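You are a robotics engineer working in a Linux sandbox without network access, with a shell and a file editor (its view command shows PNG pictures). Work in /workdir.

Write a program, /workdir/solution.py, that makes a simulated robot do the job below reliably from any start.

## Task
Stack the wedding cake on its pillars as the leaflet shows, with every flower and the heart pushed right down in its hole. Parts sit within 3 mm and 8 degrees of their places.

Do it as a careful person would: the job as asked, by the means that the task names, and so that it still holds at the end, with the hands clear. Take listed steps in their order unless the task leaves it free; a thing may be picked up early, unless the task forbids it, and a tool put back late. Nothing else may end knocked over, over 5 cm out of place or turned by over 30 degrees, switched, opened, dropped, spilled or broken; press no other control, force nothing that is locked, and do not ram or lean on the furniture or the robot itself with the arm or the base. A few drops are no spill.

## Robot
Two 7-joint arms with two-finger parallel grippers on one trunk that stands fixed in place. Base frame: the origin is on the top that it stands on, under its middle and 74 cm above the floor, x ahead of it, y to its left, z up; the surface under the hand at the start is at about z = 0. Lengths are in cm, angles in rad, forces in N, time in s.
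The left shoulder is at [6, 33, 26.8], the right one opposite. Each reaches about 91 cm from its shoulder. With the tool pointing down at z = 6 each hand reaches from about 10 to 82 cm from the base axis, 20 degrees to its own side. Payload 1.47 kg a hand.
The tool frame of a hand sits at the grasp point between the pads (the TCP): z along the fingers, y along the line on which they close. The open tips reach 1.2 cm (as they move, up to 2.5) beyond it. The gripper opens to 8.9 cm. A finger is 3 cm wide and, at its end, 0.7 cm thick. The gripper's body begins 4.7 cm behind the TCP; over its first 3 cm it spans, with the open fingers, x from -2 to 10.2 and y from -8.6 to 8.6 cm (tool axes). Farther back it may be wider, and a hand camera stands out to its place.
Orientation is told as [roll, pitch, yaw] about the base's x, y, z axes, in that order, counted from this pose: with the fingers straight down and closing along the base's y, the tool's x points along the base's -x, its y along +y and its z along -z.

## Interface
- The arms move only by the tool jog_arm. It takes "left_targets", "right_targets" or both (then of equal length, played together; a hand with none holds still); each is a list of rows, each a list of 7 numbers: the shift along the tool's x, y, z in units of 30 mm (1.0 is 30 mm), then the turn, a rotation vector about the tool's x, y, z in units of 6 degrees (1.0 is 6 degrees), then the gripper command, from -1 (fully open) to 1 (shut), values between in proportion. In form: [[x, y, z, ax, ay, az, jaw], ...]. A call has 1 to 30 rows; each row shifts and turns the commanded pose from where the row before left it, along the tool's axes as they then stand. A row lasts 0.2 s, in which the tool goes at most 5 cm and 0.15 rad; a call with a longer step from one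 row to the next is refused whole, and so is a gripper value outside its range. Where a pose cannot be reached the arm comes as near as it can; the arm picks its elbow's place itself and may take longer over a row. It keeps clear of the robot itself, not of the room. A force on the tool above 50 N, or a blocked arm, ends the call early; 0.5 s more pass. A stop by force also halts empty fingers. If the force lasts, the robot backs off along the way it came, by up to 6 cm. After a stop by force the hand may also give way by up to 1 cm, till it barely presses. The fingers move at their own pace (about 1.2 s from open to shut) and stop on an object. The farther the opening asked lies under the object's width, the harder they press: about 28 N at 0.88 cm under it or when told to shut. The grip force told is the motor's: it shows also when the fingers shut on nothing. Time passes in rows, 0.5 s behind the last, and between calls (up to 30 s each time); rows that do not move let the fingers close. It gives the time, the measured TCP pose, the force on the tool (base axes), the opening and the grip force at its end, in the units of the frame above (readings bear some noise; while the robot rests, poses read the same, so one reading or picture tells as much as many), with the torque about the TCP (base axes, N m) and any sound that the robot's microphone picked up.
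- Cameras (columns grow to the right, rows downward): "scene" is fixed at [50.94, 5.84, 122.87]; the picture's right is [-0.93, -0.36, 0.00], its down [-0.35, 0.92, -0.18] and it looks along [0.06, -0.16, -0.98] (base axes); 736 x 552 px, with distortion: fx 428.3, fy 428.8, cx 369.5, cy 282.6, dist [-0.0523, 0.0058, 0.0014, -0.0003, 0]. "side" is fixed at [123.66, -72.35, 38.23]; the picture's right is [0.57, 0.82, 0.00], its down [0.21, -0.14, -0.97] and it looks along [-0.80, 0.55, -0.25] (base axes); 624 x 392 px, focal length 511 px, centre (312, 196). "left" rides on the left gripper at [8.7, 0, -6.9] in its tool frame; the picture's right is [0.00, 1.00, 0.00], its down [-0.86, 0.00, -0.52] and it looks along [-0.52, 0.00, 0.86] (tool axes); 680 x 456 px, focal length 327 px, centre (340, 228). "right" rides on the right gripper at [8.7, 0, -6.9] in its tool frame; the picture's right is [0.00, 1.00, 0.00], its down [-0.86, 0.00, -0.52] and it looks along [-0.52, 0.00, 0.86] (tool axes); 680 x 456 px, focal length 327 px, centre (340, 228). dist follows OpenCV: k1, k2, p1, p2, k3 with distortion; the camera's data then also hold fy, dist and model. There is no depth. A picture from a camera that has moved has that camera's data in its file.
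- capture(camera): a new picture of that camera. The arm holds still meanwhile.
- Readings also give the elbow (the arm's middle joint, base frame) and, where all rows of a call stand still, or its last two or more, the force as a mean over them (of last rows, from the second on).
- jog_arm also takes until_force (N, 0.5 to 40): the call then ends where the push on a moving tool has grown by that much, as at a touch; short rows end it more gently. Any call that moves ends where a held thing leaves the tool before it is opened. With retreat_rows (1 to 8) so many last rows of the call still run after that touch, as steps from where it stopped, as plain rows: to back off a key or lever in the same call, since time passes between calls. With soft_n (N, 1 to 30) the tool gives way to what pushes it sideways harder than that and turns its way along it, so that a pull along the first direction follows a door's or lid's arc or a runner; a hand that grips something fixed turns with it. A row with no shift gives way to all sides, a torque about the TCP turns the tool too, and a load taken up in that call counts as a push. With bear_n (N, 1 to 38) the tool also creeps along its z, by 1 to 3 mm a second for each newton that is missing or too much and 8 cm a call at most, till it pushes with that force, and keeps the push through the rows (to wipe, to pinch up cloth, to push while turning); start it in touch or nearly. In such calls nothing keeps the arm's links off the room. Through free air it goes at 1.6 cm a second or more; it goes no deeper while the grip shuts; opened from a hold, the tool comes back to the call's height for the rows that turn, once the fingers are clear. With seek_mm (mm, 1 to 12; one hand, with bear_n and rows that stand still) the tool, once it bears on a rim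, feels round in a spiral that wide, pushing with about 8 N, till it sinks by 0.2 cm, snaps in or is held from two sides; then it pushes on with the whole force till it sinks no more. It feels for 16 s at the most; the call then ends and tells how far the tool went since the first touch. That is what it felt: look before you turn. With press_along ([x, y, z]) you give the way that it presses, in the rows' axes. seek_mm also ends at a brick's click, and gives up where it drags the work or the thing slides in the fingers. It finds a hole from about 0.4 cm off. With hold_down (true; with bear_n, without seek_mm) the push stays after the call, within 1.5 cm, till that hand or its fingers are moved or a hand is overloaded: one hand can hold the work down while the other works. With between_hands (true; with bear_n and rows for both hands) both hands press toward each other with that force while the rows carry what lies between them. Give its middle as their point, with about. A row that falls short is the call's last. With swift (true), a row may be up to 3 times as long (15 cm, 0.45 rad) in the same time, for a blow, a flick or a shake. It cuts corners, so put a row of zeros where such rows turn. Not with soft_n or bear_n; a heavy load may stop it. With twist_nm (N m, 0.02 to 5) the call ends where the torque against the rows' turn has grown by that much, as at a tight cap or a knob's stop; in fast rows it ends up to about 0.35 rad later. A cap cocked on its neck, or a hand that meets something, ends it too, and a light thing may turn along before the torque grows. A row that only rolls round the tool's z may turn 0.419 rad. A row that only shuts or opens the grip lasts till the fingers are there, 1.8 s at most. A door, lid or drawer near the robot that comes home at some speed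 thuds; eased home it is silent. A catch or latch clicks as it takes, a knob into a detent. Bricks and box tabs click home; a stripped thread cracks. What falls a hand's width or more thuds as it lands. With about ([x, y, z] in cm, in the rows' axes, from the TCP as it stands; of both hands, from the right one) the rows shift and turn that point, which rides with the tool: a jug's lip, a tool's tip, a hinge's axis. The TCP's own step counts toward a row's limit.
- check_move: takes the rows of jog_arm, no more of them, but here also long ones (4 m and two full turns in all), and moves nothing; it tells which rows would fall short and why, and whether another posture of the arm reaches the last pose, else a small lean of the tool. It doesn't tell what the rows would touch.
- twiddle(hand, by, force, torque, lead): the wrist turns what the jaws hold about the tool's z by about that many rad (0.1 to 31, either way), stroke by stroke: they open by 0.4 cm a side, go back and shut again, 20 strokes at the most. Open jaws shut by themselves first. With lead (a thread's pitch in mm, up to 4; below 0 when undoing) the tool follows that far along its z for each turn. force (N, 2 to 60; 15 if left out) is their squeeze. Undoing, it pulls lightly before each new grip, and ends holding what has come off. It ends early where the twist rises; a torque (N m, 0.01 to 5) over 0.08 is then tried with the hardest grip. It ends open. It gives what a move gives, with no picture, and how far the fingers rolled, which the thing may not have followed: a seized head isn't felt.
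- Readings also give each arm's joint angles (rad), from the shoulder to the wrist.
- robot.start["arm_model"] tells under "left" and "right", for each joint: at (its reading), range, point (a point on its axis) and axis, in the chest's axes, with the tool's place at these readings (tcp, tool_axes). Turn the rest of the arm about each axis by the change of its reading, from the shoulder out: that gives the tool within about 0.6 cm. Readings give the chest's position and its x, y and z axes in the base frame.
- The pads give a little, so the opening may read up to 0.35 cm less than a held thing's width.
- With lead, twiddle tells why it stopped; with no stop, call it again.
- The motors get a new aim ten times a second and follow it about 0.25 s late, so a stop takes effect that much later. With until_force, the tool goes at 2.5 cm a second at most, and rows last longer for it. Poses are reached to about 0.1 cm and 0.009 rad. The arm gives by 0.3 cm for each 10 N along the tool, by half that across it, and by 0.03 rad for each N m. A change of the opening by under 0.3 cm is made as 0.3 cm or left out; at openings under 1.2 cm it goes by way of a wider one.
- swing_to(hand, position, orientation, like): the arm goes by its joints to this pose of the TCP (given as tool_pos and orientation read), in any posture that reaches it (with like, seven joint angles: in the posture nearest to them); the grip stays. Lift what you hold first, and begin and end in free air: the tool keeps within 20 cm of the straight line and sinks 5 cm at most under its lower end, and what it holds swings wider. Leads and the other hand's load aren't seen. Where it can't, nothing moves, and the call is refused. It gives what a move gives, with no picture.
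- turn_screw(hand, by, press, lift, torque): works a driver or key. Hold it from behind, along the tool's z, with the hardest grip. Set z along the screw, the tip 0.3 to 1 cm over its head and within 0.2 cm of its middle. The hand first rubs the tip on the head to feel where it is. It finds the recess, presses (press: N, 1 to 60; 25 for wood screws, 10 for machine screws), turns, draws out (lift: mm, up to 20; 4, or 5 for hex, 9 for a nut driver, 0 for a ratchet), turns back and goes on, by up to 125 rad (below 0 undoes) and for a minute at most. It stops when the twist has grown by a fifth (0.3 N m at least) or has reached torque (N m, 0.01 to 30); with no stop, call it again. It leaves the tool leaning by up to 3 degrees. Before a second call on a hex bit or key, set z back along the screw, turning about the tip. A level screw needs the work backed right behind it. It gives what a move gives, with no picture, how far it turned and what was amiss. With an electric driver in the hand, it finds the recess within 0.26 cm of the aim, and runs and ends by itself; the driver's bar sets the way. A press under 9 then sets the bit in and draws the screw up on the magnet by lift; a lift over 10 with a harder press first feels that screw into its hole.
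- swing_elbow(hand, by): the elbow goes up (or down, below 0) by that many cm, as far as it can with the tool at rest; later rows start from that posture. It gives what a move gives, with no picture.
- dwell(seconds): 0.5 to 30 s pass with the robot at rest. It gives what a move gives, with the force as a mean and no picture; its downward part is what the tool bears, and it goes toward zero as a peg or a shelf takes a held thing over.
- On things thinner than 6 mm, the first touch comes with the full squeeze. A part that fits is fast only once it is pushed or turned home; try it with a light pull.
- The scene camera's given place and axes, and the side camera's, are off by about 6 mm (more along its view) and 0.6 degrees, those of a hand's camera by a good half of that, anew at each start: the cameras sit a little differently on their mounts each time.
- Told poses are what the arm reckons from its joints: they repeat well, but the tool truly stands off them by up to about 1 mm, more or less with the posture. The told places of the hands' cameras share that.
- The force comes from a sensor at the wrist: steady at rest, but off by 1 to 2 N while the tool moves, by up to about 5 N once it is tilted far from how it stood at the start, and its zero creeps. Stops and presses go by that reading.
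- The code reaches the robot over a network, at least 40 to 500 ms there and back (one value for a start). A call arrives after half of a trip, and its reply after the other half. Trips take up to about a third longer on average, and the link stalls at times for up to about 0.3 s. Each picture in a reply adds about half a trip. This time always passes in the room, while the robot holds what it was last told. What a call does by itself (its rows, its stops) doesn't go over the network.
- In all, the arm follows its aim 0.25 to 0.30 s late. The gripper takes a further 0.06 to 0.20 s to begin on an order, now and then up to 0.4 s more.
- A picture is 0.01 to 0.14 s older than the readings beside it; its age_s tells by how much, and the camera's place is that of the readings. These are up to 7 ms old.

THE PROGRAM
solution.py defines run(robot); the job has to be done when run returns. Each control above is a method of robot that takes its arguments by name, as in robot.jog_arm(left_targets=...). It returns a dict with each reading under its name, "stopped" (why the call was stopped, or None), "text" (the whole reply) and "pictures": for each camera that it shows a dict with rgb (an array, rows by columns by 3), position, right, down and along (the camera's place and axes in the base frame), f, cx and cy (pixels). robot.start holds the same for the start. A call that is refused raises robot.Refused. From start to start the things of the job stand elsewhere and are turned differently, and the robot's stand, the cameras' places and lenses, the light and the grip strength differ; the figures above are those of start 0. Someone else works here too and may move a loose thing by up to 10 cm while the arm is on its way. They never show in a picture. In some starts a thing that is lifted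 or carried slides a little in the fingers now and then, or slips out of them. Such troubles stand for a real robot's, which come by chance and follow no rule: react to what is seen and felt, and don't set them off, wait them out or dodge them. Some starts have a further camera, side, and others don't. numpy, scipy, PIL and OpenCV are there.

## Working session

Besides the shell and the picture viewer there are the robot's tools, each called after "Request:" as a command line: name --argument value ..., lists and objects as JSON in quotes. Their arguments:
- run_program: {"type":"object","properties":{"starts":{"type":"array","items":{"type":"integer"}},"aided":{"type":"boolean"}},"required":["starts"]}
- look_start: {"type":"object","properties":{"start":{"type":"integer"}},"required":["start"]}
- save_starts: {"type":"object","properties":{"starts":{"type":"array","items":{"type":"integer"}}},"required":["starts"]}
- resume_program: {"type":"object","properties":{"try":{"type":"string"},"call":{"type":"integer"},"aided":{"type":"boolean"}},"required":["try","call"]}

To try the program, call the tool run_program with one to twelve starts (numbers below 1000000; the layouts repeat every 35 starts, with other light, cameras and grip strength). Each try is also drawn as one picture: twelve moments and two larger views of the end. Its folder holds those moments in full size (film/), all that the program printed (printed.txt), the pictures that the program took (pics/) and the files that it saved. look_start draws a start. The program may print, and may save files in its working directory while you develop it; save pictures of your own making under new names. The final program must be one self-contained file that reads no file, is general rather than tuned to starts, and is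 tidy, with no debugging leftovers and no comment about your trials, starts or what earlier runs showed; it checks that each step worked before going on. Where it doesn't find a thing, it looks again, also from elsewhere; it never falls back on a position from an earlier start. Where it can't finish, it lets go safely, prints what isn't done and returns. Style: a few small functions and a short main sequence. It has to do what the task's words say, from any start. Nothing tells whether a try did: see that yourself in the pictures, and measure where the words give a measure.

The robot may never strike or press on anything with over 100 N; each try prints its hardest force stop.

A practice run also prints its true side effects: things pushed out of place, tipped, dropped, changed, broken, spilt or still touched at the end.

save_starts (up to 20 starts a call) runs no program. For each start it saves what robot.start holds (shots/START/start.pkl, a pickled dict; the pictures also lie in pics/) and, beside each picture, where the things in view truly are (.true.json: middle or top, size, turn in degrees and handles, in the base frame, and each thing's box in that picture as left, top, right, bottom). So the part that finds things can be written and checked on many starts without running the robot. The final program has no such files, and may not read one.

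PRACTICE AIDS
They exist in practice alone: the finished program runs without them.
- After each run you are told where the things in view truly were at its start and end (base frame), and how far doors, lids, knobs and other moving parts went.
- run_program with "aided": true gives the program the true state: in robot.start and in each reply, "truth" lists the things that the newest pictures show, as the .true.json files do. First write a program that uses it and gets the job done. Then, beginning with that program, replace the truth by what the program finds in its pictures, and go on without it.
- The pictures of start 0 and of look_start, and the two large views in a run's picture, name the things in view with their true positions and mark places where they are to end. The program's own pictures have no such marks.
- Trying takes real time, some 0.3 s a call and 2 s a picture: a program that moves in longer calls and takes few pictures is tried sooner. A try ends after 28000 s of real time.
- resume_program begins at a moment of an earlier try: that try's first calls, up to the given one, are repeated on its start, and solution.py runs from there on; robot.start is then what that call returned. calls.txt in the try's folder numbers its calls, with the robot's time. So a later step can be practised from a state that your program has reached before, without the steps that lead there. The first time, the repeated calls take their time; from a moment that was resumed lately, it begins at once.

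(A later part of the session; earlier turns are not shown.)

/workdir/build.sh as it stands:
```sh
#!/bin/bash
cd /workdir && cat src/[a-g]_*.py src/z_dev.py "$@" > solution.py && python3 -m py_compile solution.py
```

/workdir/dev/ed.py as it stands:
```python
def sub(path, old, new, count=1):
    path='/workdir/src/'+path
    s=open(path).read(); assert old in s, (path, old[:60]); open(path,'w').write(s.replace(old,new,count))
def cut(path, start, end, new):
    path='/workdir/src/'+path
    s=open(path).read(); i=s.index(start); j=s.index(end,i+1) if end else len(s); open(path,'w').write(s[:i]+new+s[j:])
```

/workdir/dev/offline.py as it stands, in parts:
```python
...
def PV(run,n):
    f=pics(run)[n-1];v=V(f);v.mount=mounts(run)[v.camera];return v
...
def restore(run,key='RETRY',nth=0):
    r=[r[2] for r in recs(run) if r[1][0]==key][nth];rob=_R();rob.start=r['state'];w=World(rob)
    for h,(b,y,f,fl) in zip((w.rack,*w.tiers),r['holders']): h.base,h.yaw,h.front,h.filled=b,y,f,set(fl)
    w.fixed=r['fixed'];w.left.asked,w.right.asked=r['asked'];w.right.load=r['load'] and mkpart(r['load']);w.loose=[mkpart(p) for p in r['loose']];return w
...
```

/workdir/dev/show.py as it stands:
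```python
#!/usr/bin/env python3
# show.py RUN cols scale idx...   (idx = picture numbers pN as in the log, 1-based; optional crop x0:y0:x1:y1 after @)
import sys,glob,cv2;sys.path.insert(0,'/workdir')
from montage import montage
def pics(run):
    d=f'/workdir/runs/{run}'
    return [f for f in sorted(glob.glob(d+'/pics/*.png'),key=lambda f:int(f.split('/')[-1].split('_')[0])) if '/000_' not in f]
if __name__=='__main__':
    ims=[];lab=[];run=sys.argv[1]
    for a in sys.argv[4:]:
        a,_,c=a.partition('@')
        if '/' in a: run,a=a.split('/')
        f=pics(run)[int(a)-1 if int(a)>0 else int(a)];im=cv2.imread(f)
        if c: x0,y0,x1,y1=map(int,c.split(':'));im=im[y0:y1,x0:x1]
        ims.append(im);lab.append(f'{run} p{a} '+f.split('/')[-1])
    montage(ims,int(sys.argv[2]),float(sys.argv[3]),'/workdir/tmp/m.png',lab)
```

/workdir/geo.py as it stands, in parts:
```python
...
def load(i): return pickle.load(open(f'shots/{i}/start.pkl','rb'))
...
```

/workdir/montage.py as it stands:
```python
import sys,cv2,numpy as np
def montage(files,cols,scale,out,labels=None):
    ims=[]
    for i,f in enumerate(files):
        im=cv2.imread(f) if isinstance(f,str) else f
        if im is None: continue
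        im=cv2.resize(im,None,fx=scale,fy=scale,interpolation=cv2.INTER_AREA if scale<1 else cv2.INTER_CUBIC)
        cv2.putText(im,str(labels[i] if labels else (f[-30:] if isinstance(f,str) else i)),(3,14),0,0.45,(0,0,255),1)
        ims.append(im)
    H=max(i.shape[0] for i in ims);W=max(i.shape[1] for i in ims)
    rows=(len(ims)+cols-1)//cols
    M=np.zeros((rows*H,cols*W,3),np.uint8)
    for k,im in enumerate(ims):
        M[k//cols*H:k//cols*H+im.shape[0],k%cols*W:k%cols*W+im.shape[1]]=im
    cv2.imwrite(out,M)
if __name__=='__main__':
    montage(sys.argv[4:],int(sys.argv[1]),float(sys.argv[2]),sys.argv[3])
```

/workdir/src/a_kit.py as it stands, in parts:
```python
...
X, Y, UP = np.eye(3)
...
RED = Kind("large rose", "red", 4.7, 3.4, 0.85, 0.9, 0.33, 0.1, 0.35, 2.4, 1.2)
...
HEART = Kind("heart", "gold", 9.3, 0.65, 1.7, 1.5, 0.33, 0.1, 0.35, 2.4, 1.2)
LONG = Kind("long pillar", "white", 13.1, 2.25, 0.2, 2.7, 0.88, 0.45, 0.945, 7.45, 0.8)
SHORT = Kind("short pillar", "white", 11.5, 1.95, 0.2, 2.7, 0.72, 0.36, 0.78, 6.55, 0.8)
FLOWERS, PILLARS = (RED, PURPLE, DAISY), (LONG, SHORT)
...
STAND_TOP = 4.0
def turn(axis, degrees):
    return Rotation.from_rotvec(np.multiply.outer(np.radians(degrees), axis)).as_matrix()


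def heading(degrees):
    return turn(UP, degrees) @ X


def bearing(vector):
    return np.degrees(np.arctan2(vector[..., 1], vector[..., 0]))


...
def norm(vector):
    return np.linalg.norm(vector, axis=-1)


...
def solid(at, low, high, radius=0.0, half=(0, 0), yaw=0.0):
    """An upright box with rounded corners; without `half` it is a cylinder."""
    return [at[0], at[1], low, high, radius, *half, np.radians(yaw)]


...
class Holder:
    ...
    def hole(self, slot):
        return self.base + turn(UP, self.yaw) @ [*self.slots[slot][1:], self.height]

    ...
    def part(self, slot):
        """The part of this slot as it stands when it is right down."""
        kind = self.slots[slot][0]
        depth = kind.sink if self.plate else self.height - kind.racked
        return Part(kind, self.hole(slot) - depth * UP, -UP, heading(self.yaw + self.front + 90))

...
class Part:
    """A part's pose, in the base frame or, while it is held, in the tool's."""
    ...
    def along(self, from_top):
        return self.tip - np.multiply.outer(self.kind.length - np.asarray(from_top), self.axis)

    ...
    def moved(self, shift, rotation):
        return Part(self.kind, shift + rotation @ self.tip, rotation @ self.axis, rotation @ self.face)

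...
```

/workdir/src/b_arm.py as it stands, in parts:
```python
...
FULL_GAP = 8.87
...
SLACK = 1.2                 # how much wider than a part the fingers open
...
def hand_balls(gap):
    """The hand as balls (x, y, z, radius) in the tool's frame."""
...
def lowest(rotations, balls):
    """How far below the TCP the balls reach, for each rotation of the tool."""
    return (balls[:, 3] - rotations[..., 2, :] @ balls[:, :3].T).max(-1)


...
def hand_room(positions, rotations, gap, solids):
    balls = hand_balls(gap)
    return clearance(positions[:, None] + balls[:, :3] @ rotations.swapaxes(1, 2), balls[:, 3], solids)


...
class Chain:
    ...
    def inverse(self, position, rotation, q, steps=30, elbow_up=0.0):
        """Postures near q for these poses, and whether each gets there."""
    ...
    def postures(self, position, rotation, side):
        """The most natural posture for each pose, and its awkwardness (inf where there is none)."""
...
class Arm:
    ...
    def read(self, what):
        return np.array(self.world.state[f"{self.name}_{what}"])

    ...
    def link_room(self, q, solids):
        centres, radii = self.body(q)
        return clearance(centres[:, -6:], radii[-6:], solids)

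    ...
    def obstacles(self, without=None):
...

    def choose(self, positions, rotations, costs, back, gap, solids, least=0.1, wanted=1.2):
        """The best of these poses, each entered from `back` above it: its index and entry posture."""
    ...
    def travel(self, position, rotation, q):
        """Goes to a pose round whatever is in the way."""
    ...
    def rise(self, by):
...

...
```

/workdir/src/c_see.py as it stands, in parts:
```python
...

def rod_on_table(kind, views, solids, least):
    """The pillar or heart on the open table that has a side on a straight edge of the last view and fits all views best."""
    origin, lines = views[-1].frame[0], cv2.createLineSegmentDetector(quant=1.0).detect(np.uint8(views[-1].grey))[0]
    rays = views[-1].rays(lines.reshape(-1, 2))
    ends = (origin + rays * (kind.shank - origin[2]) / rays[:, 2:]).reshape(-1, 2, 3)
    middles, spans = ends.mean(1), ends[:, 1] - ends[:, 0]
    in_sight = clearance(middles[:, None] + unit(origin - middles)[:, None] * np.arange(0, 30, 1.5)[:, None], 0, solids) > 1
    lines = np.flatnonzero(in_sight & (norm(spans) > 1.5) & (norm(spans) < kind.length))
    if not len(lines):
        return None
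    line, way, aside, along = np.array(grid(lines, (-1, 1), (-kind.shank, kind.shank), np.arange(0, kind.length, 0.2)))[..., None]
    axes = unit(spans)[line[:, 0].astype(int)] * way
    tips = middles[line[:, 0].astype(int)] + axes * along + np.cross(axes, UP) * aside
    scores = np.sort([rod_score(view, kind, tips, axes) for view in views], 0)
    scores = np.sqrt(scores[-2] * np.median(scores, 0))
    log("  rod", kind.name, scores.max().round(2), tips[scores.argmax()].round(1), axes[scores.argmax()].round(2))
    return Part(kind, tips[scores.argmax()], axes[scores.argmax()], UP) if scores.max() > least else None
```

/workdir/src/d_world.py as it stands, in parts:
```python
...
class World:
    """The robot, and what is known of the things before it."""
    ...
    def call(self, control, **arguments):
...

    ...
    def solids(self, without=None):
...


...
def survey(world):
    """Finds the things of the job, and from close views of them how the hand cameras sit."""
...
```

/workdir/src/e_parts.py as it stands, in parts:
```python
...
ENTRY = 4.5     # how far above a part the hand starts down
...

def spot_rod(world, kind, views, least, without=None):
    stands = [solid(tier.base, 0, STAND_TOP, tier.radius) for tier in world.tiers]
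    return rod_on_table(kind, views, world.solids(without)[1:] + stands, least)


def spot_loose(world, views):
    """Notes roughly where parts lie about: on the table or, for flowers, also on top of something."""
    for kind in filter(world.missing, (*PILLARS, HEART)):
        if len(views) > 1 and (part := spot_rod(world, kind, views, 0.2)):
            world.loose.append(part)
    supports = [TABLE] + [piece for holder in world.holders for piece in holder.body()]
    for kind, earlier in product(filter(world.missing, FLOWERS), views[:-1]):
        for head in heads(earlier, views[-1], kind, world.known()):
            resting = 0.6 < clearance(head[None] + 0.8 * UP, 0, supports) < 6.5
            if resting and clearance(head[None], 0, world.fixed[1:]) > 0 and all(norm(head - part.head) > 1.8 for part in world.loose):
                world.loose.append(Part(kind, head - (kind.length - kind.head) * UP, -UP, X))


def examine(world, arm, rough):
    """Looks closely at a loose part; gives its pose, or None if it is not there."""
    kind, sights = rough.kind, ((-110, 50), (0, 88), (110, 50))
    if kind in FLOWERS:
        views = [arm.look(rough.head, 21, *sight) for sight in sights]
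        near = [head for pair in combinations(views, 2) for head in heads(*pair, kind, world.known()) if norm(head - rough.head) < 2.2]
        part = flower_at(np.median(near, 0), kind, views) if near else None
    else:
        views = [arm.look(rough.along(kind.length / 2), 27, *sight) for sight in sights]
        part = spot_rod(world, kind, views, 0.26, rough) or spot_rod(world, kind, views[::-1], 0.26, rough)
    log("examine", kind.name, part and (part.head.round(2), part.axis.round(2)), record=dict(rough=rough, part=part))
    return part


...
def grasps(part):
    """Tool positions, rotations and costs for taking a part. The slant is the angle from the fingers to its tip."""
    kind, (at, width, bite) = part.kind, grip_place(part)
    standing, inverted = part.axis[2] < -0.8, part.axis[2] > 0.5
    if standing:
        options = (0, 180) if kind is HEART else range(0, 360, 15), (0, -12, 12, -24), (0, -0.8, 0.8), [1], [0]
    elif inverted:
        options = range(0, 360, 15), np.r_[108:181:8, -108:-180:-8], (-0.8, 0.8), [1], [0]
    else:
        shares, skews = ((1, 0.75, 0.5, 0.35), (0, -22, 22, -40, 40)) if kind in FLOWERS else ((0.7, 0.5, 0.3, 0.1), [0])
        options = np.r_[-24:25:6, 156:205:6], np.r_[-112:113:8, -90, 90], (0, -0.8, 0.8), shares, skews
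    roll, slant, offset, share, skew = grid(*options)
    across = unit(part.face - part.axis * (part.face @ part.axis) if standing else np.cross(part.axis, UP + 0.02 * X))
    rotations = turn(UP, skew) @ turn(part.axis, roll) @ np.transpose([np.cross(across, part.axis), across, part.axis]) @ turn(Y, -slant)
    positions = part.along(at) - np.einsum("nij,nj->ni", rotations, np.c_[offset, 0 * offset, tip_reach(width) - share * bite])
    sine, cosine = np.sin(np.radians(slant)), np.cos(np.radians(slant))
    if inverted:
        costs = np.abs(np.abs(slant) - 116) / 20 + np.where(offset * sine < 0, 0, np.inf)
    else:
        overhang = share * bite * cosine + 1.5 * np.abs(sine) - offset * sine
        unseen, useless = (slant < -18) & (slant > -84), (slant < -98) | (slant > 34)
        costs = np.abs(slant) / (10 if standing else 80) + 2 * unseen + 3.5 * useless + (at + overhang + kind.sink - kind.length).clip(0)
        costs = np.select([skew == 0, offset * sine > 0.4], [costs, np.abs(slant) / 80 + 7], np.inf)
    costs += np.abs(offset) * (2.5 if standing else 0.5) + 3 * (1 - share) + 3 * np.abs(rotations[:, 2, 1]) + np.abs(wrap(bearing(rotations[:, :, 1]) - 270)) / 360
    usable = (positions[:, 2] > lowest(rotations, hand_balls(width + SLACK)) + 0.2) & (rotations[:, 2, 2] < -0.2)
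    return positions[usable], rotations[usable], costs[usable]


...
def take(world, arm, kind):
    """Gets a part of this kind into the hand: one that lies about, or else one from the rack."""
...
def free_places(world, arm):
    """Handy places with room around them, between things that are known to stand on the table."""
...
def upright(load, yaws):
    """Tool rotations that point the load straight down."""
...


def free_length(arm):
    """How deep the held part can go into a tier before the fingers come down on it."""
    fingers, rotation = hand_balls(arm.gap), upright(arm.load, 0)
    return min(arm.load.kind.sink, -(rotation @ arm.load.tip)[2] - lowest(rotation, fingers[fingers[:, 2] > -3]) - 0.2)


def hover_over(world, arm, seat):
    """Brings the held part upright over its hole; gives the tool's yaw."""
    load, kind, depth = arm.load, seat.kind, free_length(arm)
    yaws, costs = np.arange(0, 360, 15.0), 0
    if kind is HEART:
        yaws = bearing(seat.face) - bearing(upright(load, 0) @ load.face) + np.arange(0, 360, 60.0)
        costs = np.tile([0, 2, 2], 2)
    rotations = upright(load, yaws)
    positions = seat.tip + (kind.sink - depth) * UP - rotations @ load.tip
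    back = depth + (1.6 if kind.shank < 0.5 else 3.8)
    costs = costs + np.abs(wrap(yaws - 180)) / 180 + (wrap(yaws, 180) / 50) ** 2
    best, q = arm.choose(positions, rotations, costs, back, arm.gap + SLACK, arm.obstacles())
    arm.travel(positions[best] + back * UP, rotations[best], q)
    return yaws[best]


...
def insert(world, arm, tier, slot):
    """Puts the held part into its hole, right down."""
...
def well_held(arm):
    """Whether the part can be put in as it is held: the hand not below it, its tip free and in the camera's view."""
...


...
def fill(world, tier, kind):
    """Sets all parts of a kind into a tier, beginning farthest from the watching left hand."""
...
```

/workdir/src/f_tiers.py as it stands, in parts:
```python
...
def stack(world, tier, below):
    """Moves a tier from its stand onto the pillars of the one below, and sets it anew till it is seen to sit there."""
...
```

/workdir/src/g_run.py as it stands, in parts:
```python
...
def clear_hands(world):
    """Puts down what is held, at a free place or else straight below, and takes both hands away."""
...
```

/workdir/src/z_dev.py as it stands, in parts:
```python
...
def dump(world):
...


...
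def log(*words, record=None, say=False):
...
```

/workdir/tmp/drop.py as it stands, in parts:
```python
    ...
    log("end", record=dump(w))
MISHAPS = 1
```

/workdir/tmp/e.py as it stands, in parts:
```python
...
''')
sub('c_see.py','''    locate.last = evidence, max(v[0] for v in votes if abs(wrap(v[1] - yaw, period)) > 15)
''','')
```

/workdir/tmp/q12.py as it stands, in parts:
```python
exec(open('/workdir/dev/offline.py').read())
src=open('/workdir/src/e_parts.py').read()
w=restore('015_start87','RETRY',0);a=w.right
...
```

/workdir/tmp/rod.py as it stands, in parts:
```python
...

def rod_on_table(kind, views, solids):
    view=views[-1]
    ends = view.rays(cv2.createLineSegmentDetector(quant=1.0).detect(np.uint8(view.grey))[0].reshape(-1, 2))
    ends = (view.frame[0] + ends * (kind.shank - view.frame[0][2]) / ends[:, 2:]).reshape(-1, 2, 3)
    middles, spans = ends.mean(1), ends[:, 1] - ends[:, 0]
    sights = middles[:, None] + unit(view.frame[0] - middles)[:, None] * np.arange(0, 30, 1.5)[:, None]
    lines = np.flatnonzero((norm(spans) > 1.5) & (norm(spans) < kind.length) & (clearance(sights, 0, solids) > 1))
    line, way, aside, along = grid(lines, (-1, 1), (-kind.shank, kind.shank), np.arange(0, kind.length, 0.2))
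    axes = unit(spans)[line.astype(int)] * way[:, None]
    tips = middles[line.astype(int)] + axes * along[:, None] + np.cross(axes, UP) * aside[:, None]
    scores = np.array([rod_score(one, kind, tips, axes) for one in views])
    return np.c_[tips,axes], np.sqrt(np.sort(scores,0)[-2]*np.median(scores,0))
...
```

View /workdir/tmp/m.png

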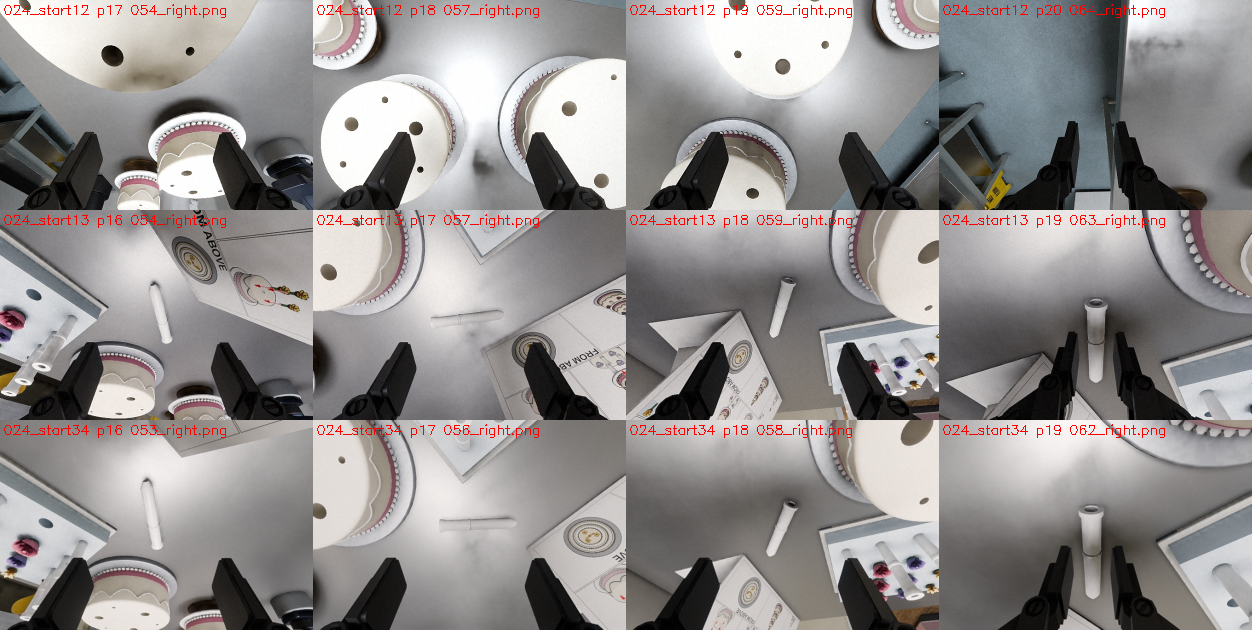

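```bash
cd /workdir && ./build.sh && cat > tmp/z5.py <<'EOF'
exec(open('/workdir/dev/offline.py').read())
for run in ('024_start13','024_start34'):
    w=restore(run,'RETRY');arm=w.right;b=w.tiers[0];load=arm.load;depth=free_length(arm)
    print(run,load.axis.round(2),load.tip.round(1),depth)
    for slot in sorted((3,4,5),key=lambda s:b.hole(s)[1]):
        seat=b.part(slot);yaws=np.arange(0,360,15.);R=upright(load,yaws);P=seat.tip+(LONG.sink-depth)*UP-R@load.tip;S=arm.obstacles()
        room=np.min([hand_room(P+r*UP,R,arm.gap+SLACK,S) for r in (0,3.7,11.2)],0)
        q,aw=arm.chain.postures(P,R,arm.side);links=arm.link_room(q,S);_,ok=arm.chain.inverse(P+11.2*UP,R,q,10)
        print(b.hole(slot).round(),P[0].round(1),[(int(y),round(r,1),round(a,1),round(l,1),int(o)) for y,r,a,l,o in zip(yaws,room.tolist(),aw,links.tolist(),ok) if r>-1.5])
EOF
python3 tmp/z5.py
```

```text
024_start13 [-1.    0.01  0.03] [-10.9   0.1   2.3] 7.45
[ 43. -10.   9.] [45.3 -9.5 12.2] [(165, -0.4, 2.7, 2.4, 1), (180, 1.8, inf, 8.4, 1), (195, 1.9, inf, 1.0, 1), (210, 1.9, inf, 1.1, 0), (225, -0.1, inf, -6.5, 0), (255, -0.1, 0.3, -4.9, 1), (270, 1.7, inf, 5.5, 1), (285, -0.9, inf, 5.6, 1), (330, -0.7, 1.0, 3.7, 1)]
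[54. -8.  9.] [55.5 -7.6 12.2] [(0, 1.6, inf, 2.3, 0), (15, 1.8, inf, 4.2, 0), (30, 1.7, inf, 3.7, 0), (45, 1.6, inf, -1.8, 0), (60, 1.6, inf, -6.6, 0), (225, -1.4, inf, -11.1, 0), (240, 0.1, 0.2, 0.2, 1), (255, -0.6, 0.3, -0.8, 1), (300, -0.1, 0.9, -0.5, 1), (345, -0.5, inf, 0.9, 0)]
[47.  0.  9.] [48.7  0.3 12.2] [(0, 0.1, inf, 2.6, 0), (15, 1.6, inf, 5.1, 0), (30, -0.0, inf, 5.8, 0), (195, 0.8, inf, 4.5, 1), (210, -0.7, inf, 0.5, 1), (345, -1.4, inf, 1.3, 0)]
024_start34 [-1. -0.  0.] [-10.1  -0.    1.9] 7.45
[ 43. -12.   9.] [ 44.7 -11.6  11.3] [(165, 0.7, 2.9, 2.9, 1), (180, 0.7, 3.3, 5.6, 1), (195, 0.9, 3.0, 0.6, 1), (210, 0.9, inf, -4.4, 0), (225, 1.0, 3.1, -0.2, 0), (240, 0.9, 3.3, -4.0, 1), (255, -0.8, 2.9, -3.8, 1), (270, 0.7, 2.4, -5.8, 1), (285, 0.5, inf, 6.3, 1)]
[53. -9.  9.] [54.9 -9.4 11.3] [(0, 0.0, inf, 0.2, 0), (15, 0.9, inf, 2.9, 0), (30, 0.7, inf, 4.0, 0), (45, 0.6, inf, -2.1, 0), (60, 0.5, inf, -5.6, 0), (240, -0.1, 0.2, -1.3, 1), (255, -0.4, 0.3, -1.2, 1)]
[46. -2.  9.] [48.  -1.7 11.3] [(0, -0.1, inf, 1.1, 0), (15, 0.5, inf, 4.2, 0), (30, 0.1, inf, 5.2, 0), (195, 0.5, inf, 6.2, 1), (210, -0.7, inf, -0.9, 1)]
```

```bash
cd /workdir && python3 - <<'EOF'
import sys; sys.path.insert(0,'dev')
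from ed import sub,cut
sub('e_parts.py','''        unseen, useless = (slant < -18) & (slant > -84), (slant < -98) | (slant > 34)
        costs = np.abs(slant) / (10 if standing else 80) + 2 * unseen''','''        unseen, useless = (slant < -18) & (slant > (-84 if kind in FLOWERS else -52)), (slant < -98) | (slant > 34)
        costs = np.abs(slant) / (80 if kind in FLOWERS and not standing else 10) + 2 * unseen''')
sub('e_parts.py','''def spot_rod(world, kind, views, least, without=None):
    stands = [solid(tier.base, 0, STAND_TOP, tier.radius) for tier in world.tiers]
    return rod_on_table(kind, views, world.solids(without)[1:] + stands, least)
''','''def spot_rod(world, kind, views, rough=None):
    """A pillar or the heart on the table: anywhere, or more surely where it was roughly seen."""
    stands = [solid(tier.base, 0, STAND_TOP, tier.radius) for tier in world.tiers]
    part, score = rod_on_table(kind, views, world.solids(rough)[1:] + stands + [TABLE_EDGE])
    if score > 0.2 and (not rough or score > 0.26 and norm(part.along(5) - rough.along(5)) < 8):
        return part
''')
sub('e_parts.py','spot_rod(world, kind, views, 0.2))','spot_rod(world, kind, views))')
sub('e_parts.py','spot_rod(world, kind, views, 0.26, rough) or spot_rod(world, kind, views[::-1], 0.26, rough)','spot_rod(world, kind, views, rough) or spot_rod(world, kind, views[::-1], rough)')
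sub('c_see.py','def rod_on_table(kind, views, solids, least):','def rod_on_table(kind, views, solids):')
sub('c_see.py','and fits all views best."""','and fits all views best; and its score."""')
sub('c_see.py','''    if not len(lines):
        return None
''','''    if not len(lines):
        return None, 0
''')
sub('c_see.py',' if scores.max() > least else None',', scores.max()')
sub('c_see.py','(norm(spans) < kind.length))','(norm(spans) < kind.length) & (norm(middles) < 90))')
sub('d_world.py','''POLE = ''','''TABLE_EDGE = solid((70, 70), 0, 1, 0, (52, 150), 45)
POLE = ''')
EOF
sed -i 's/^MISHAPS = 1/MISHAPS = 2/' tmp/drop.py; ./build.sh tmp/drop.py; cat > tmp/z6.py <<'EOF'
exec(open('/workdir/dev/offline.py').read())
for run,ns in (('024_start13',(16,17,18)),('024_start34',(16,17,18))):
    w=restore(run,'RETRY');arm=w.right;arm.load=None;views=[PV(run,n) for n in ns];b=w.tiers[0]
    p=spot_rod(w,LONG,views)
    for ang in (0,90,180,270):
        part=Part(LONG,p.along(6.5)+6.6*heading(ang),heading(ang),UP)
        P,R,c=grasps(part)
        try: i,q=arm.choose(P,R,c,ENTRY,1.76+SLACK,arm.obstacles())
        except Trouble as e: print(run,ang,e);continue
        arm.load=part.moved(-R[i].T@P[i],R[i].T);arm.travel=lambda *a:None;w.state['right_finger_gap']=1.8;res=[]
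        for s in (3,4,5):
            try: res.append(hover_over(w,arm,b.part(s)))
            except Trouble: res.append(None)
        print(run,ang,c[i].round(1),arm.load.axis.round(2),P[i].round(1),well_held(arm),res);arm.load=None
w=restore('024_start12','RETRY');print([(p:=spot_rod(w,LONG,[PV('024_start12',n) for n in ns])) and p.along(6.5).round() for ns in ((14,15),(14,15,16),(17,18,19))])
EOF
python3 tmp/z6.py
```

```text
024_start13 0 11.5 [-1.    0.    0.03] [ 34.6 -26.9   3. ] True [None, None, None]
024_start13 90 11.5 [-1. -0.  0.] [ 38.5 -30.6   2.9] True [None, 195.0, None]
024_start13 180 11.5 [-0.99  0.   -0.1 ] [ 41.5 -27.1   2.9] True [None, 195.0, None]
024_start13 270 10.6 [-1.  0.  0.] [ 38.2 -23.6   2.8] True [None, 195.0, None]
024_start34 0 8.0 [-0.83  0.    0.56] [ 36.6 -30.9   3. ] True [195.0, 180.0, 180.0]
024_start34 90 10.6 [-1.  0.  0.] [ 41.4 -34.4   2.8] True [None, 165.0, None]
024_start34 180 9.5 [-0.98 -0.    0.17] [ 46.  -30.9   2.9] True [195.0, 180.0, 240.0]
024_start34 270 10.6 [-1.  0.  0.] [ 41.4 -27.4   2.8] True [None, 165.0, None]
[None, array([33.,  4.,  1.]), array([28., 22.,  1.])]
```

```bash
cd /workdir && cat > tmp/z5.py <<'EOF'
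exec(open('/workdir/dev/offline.py').read())
for run in ('024_start13','024_start34','024_start23'):
    w=restore(run,'RETRY');arm=w.right;b=w.tiers[0];load=arm.load
    for depth in (7.45,4.2):
      out=[]
      for slot in sorted((3,4,5),key=lambda s:b.hole(s)[1]):
        b.filled={0,1,2}|{s for s in (3,4,5) if b.hole(s)[1]<b.hole(slot)[1]}
        seat=b.part(slot);yaws=np.arange(0,360,7.5);R=upright(load,yaws);P=seat.tip+(LONG.sink-depth)*UP-R@load.tip;S=arm.obstacles()
        room=np.min([hand_room(P+r*UP,R,arm.gap+SLACK,S) for r in (0,3.7,depth+3.8)],0)
        q,aw=arm.chain.postures(P,R,arm.side);links=arm.link_room(q,S);_,ok=arm.chain.inverse(P+(depth+3.8)*UP,R,q,10)
        out.append([int(y) for y,r,a,l,o in zip(yaws,room.tolist(),aw,links.tolist(),ok) if r>.1 and a<9 and l>0 and o])
      print(run,depth,out)
P,R,c=grasps(Part(LONG,np.array([40,-30,.88]),X,UP));sl=np.degrees(np.arctan2((X@R)[:,0],(X@R)[:,2])).round()
print({s:c[sl==s].min().round(1) for s in np.unique(sl)})
EOF
python3 tmp/z5.py
```

```text
024_start13 7.45 [[172], [], []]
024_start13 4.2 [[120, 127, 135, 150, 157, 165, 172, 180, 202, 285, 322, 330, 337, 345, 352], [232, 240, 247, 255, 300, 307], [150, 195]]
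024_start34 7.45 [[180, 195], [], []]
024_start34 4.2 [[165, 172, 180], [240, 247, 255], []]
024_start23 7.45 [[], [], []]
024_start23 4.2 [[172, 277, 345], [], []]
{-112.0: 17.1, -104.0: 15.7, -96.0: 11.4, -90.0: 10.4, -88.0: 10.2, -80.0: 9.8, -72.0: 9.6, -64.0: 8.8, -56.0: 8.0, -48.0: 9.2, 24.0: 4.9, 32.0: 5.7, 40.0: 10.0, 48.0: 10.2, 56.0: 11.0, 64.0: 11.8, 72.0: 12.6, 80.0: 12.8, 88.0: 13.2, 90.0: 13.4, 96.0: 14.4, 104.0: 15.2, 112.0: 16.6}
```

```bash
cd /workdir && python3 - <<'EOF'
import sys; sys.path.insert(0,'dev')
from ed import sub,cut
cut('e_parts.py','def free_length(','def hover_over(','''def free_length(arm):
    """How deep the held part can go into a tier before the fingers come down on it; a hand that lies level stays higher."""
    load, fingers = arm.load, hand_balls(arm.gap)
    rotation = upright(load, 0)
    below_fingers = -(rotation @ load.tip)[2] - lowest(rotation, fingers[fingers[:, 2] > -3])
    return min(load.kind.sink, below_fingers - 0.2, np.inf if load.axis[2] > 0.5 else 4.3)


''')
EOF
cat > tmp/drop.py <<'EOF'


def _job(robot):
    w = World(robot)
    (bottom, middle, top), arm = w.tiers, w.right
    survey(w)
    rng = np.random.default_rng(int(abs(bottom.base[0]) * 1000))
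    fill(w, bottom, LONG)
    stack(w, middle, bottom)
    middle.slots[0] = (HEART, *middle.slots[0][1:])
    middle.slots[4] = middle.slots[5] = (LONG, *middle.slots[5][1:])
    for kind in (HEART, SHORT):
        take(w, arm, kind)
        place = free_places(w, arm)[0] + [*rng.normal(0, 1.5, 2), 0]
        rotations = turn(heading(bearing(bottom.base - place) + 90 + rng.uniform(-10, 70)), 12) @ upright(arm.load, np.arange(0, 360, 30.0))
        positions = place + rng.uniform(0.5, 2) * UP - rotations @ arm.load.tip
        best, q = arm.choose(positions, rotations, np.zeros(len(positions)), 0, arm.gap + 2, arm.obstacles())
        arm.travel(positions[best], rotations[best], q)
        arm.load = None
        arm.fingers(FULL_GAP)
        w.call("dwell", seconds=3)
        arm.rise(10)
        log("dropped", kind.name, place.round(1))
        try:
            fill(w, middle, kind)
            log("filled", kind.name, say=True)
        except Trouble as trouble:
            log("GAVE UP", kind.name, trouble, say=True)
            clear_hands(w)
            w.rack.slots = [s if s[0] is not kind else (RED, *s[1:]) for s in w.rack.slots]
    log("end", record=dump(w))
MISHAPS = 1
EOF
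./build.sh tmp/drop.py
```

```text
(no output)
```

Request:
run_program --starts '[12,13,23,34]' --aided true

```text
start 12: the program ran to its end; ended at 377 s after 199 calls; force stops 0; side effects: none; picture: runs/025_start12/film.png
truly, at the start (base frame, cm): bottom cake tier middle [44.9, -9.1, 4.4], turned 139.0 degrees; large sugar rose middle [69.4, -36.6, 3.6], turned 135.0 degrees; large sugar rose middle [65.2, -32.4, 3.6], turned 135.0 degrees; large sugar rose middle [61.0, -28.1, 3.6], turned 135.0 degrees; long cake pillar middle [65.5, -40.6, 7.4], turned 135.0 degrees; long cake pillar middle [61.2, -36.3, 7.4], turned 135.0 degrees; long cake pillar middle [57.0, -32.1, 7.4], turned 135.0 degrees; middle cake tier middle [22.0, 6.6, 7.0], turned 140.0 degrees; small sugar rose middle [73.4, -32.7, 3.4], turned 135.0 degrees; small sugar rose middle [69.2, -28.4, 3.4], turned 135.0 degrees; small sugar rose middle [64.9, -24.2, 3.4], turned 135.0 degrees; short cake pillar middle [60.7, -19.9, 6.6], turned 135.0 degrees; short cake pillar middle [56.7, -23.9, 6.6], turned 135.0 degrees; short cake pillar middle [52.7, -27.9, 6.6], turned 135.0 degrees; top cake tier middle [22.5, 26.9, 6.7], turned 140.0 degrees; yellow sugar daisy middle [77.4, -28.7, 3.2], turned 135.0 degrees
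truly, at the end (base frame, cm): bottom cake tier middle [44.9, -9.2, 4.4], turned 139.0 degrees; large sugar rose middle [69.4, -36.6, 3.6], turned 135.0 degrees; large sugar rose middle [65.2, -32.4, 3.6], turned 135.0 degrees; large sugar rose middle [61.0, -28.1, 3.6], turned 135.0 degrees; long cake pillar middle [42.9, -3.5, 7.8], turned 138.0 degrees; long cake pillar middle [50.8, -10.4, 7.8], turned 134.0 degrees; long cake pillar middle [40.9, -13.7, 7.8], turned 137.0 degrees; middle cake tier middle [44.9, -9.1, 17.3], turned 139.0 degrees; small sugar rose middle [73.4, -32.7, 3.4], turned 135.0 degrees; small sugar rose middle [69.2, -28.4, 3.4], turned 135.0 degrees; small sugar rose middle [64.9, -24.2, 3.4], turned 135.0 degrees; short cake pillar middle [60.7, -19.9, 6.6], turned 135.0 degrees; short cake pillar middle [56.7, -23.9, 6.6], turned 135.0 degrees; short cake pillar middle [26.4, -16.5, 0.8], turned 175.0 degrees; top cake tier middle [22.5, 26.9, 6.7], turned 140.0 degrees; yellow sugar daisy middle [77.4, -28.7, 3.2], turned 135.0 degrees
[125|p33|237s|16m] RETRY Trouble('the right hand has no room or reach there')
[136|p38|258s|18m] RETRY Trouble('the right hand has no room or reach there')
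[136|p38|258s|18m] GAVE UP heart the right hand has no room or reach there
[177|p52|338s|23m] RETRY Trouble('a short pillar is nowhere to be seen')
[198|p62|372s|25m] RETRY Trouble('the right hand has no room or reach there')
[198|p62|372s|25m] GAVE UP short pillar the right hand has no room or reach there

start 13: the program ran to its end; ended at 126 s after 97 calls; force stops 0; side effects: wc long1 is still touched; picture: runs/025_start13/film.png
truly, at the start (base frame, cm): bottom cake tier middle [47.8, -5.7, 4.4], turned 131.0 degrees; large sugar rose middle [69.4, -36.6, 3.6], turned 135.0 degrees; large sugar rose middle [65.2, -32.4, 3.6], turned 135.0 degrees; large sugar rose middle [61.0, -28.1, 3.6], turned 135.0 degrees; long cake pillar middle [65.5, -40.6, 7.4], turned 135.0 degrees; long cake pillar middle [61.2, -36.3, 7.4], turned 135.0 degrees; long cake pillar middle [57.0, -32.1, 7.4], turned 135.0 degrees; middle cake tier middle [23.3, 7.3, 7.0], turned 134.0 degrees; small sugar rose middle [73.4, -32.7, 3.4], turned 135.0 degrees; small sugar rose middle [69.2, -28.4, 3.4], turned 135.0 degrees; small sugar rose middle [64.9, -24.2, 3.4], turned 135.0 degrees; short cake pillar middle [60.7, -19.9, 6.6], turned 135.0 degrees; short cake pillar middle [56.7, -23.9, 6.6], turned 135.0 degrees; short cake pillar middle [52.7, -27.9, 6.6], turned 135.0 degrees; top cake tier middle [26.1, 27.4, 6.7], turned 134.0 degrees; yellow sugar daisy middle [77.4, -28.7, 3.2], turned 135.0 degrees
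truly, at the end (base frame, cm): bottom cake tier middle [47.8, -5.7, 4.4], turned 131.0 degrees; large sugar rose middle [69.4, -36.6, 3.6], turned 135.0 degrees; large sugar rose middle [65.2, -32.4, 3.6], turned 135.0 degrees; large sugar rose middle [61.0, -28.1, 3.6], turned 135.0 degrees; long cake pillar middle [65.5, -40.6, 7.4], turned 135.0 degrees; long cake pillar middle [49.7, -7.4, 21.1], turned 129.0 degrees; long cake pillar middle [43.3, -9.7, 7.8], turned 123.0 degrees; middle cake tier middle [23.3, 7.3, 7.0], turned 134.0 degrees; small sugar rose middle [73.4, -32.7, 3.4], turned 135.0 degrees; small sugar rose middle [69.2, -28.4, 3.4], turned 135.0 degrees; small sugar rose middle [64.9, -24.2, 3.4], turned 135.0 degrees; short cake pillar middle [60.7, -19.9, 6.6], turned 135.0 degrees; short cake pillar middle [56.7, -23.9, 6.6], turned 135.0 degrees; short cake pillar middle [52.7, -27.9, 6.6], turned 135.0 degrees; top cake tier middle [26.1, 27.4, 6.7], turned 134.0 degrees; yellow sugar daisy middle [77.4, -28.7, 3.2], turned 135.0 degrees
[70|p27|98s|6m] RETRY Trouble('a long pillar does not go into its hole')
[97|p39|126s|9m] RETRY Trouble('a long pillar does not go into its hole')
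CRASH se Trouble(f"a {seat.kind.name} does not go into its hole")
<run_path>.Trouble: a long pillar does not go into its hole

start 23: the program ran to its end; ended at 343 s after 197 calls; force stops 0; side effects: none; picture: runs/025_start23/film.png
truly, at the start (base frame, cm): bottom cake tier middle [46.6, -5.2, 4.4], turned 49.0 degrees; large sugar rose middle [69.4, -36.6, 3.6], turned 135.0 degrees; large sugar rose middle [65.2, -32.4, 3.6], turned 135.0 degrees; large sugar rose middle [61.0, -28.1, 3.6], turned 135.0 degrees; long cake pillar middle [65.5, -40.6, 7.4], turned 135.0 degrees; long cake pillar middle [61.2, -36.3, 7.4], turned 135.0 degrees; long cake pillar middle [57.0, -32.1, 7.4], turned 135.0 degrees; middle cake tier middle [21.7, 8.1, 7.0], turned 135.0 degrees; small sugar rose middle [73.4, -32.7, 3.4], turned 135.0 degrees; small sugar rose middle [69.2, -28.4, 3.4], turned 135.0 degrees; small sugar rose middle [64.9, -24.2, 3.4], turned 135.0 degrees; short cake pillar middle [60.7, -19.9, 6.6], turned 135.0 degrees; short cake pillar middle [56.7, -23.9, 6.6], turned 135.0 degrees; short cake pillar middle [52.7, -27.9, 6.6], turned 135.0 degrees; top cake tier middle [24.3, 28.3, 6.7], turned 135.0 degrees; yellow sugar daisy middle [77.4, -28.7, 3.2], turned 135.0 degrees
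truly, at the end (base frame, cm): bottom cake tier middle [46.6, -5.3, 4.4], turned 49.0 degrees; large sugar rose middle [69.4, -36.6, 3.6], turned 135.0 degrees; large sugar rose middle [65.2, -32.4, 3.6], turned 135.0 degrees; large sugar rose middle [61.0, -28.1, 3.6], turned 135.0 degrees; long cake pillar middle [42.1, -1.3, 7.8], turned 135.0 degrees; long cake pillar middle [52.3, -3.3, 7.8], turned 135.0 degrees; long cake pillar middle [45.4, -11.2, 7.8], turned 135.0 degrees; middle cake tier middle [46.6, -5.2, 17.3], turned 169.0 degrees; small sugar rose middle [73.4, -32.7, 3.4], turned 135.0 degrees; small sugar rose middle [69.2, -28.4, 3.4], turned 135.0 degrees; small sugar rose middle [64.9, -24.2, 3.4], turned 135.0 degrees; short cake pillar middle [60.7, -19.9, 6.6], turned 135.0 degrees; short cake pillar middle [56.7, -23.9, 6.6], turned 135.0 degrees; short cake pillar middle [43.4, -2.3, 20.5], turned -46.0 degrees; top cake tier middle [24.3, 28.3, 6.7], turned 135.0 degrees; yellow sugar daisy middle [77.4, -28.7, 3.2], turned 135.0 degrees
[129|p35|228s|16m] RETRY Trouble('the right hand has no room or reach there')
[139|p40|246s|17m] RETRY Trouble('the right hand has no room or reach there')
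[139|p40|246s|17m] GAVE UP heart the right hand has no room or reach there
[197|p56|343s|23m] filled short pillar

start 34: the program ran to its end; ended at 397 s after 242 calls; force stops 0; side effects: none; picture: runs/025_start34/film.png
truly, at the start (base frame, cm): bottom cake tier middle [47.2, -7.6, 4.4], turned 132.0 degrees; large sugar rose middle [69.4, -36.6, 3.6], turned 135.0 degrees; large sugar rose middle [65.2, -32.4, 3.6], turned 135.0 degrees; large sugar rose middle [61.0, -28.1, 3.6], turned 135.0 degrees; long cake pillar middle [65.5, -40.6, 7.4], turned 135.0 degrees; long cake pillar middle [61.2, -36.3, 7.4], turned 135.0 degrees; long cake pillar middle [57.0, -32.1, 7.4], turned 135.0 degrees; middle cake tier middle [23.5, 7.3, 7.0], turned 141.0 degrees; small sugar rose middle [73.4, -32.7, 3.4], turned 135.0 degrees; small sugar rose middle [69.2, -28.4, 3.4], turned 135.0 degrees; small sugar rose middle [64.9, -24.2, 3.4], turned 135.0 degrees; short cake pillar middle [60.7, -19.9, 6.6], turned 135.0 degrees; short cake pillar middle [56.7, -23.9, 6.6], turned 135.0 degrees; short cake pillar middle [52.7, -27.9, 6.6], turned 135.0 degrees; top cake tier middle [24.0, 27.6, 6.7], turned 141.0 degrees; yellow sugar daisy middle [77.4, -28.7, 3.2], turned 135.0 degrees
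truly, at the end (base frame, cm): bottom cake tier middle [47.2, -7.6, 4.4], turned 132.0 degrees; large sugar rose middle [69.4, -36.6, 3.6], turned 135.0 degrees; large sugar rose middle [65.2, -32.4, 3.6], turned 135.0 degrees; large sugar rose middle [61.0, -28.1, 3.6], turned 135.0 degrees; long cake pillar middle [46.0, -1.8, 7.8], turned 136.0 degrees; long cake pillar middle [52.9, -9.5, 7.8], turned 134.0 degrees; long cake pillar middle [42.7, -11.6, 7.8], turned 136.0 degrees; middle cake tier middle [47.2, -7.6, 17.3], turned 131.0 degrees; small sugar rose middle [73.4, -32.7, 3.4], turned 135.0 degrees; small sugar rose middle [69.2, -28.4, 3.4], turned 135.0 degrees; small sugar rose middle [64.9, -24.2, 3.4], turned 135.0 degrees; short cake pillar middle [60.7, -19.9, 6.6], turned 135.0 degrees; short cake pillar middle [56.7, -23.9, 6.6], turned 135.0 degrees; short cake pillar middle [44.4, -36.5, 1.4], turned -109.0 degrees; top cake tier middle [24.0, 27.6, 6.7], turned 141.0 degrees; yellow sugar daisy middle [77.4, -28.7, 3.2], turned 135.0 degrees
[121|p32|207s|14m] RETRY Trouble('the right hand has no room or reach there')
[134|p38|226s|16m] RETRY Trouble('the right hand has no room or reach there')
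[134|p38|226s|16m] GAVE UP heart the right hand has no room or reach there
[176|p48|297s|21m] CREEP [49. -1. 73.]
[179|p48|306s|22m] CREEP [44. -4. 54.]
[183|p48|321s|23m] CREEP [48. -3. 49.]
[186|p48|328s|24m] CREEP [44. -4. 35.]
[211|p58|358s|26m] RETRY Trouble('a short pillar does not go into its hole')
[232|p64|392s|28m] RETRY Trouble('the hand met something above a short pillar')
[232|p64|392s|28m] GAVE UP short pillar the hand met something above a short pillar
```

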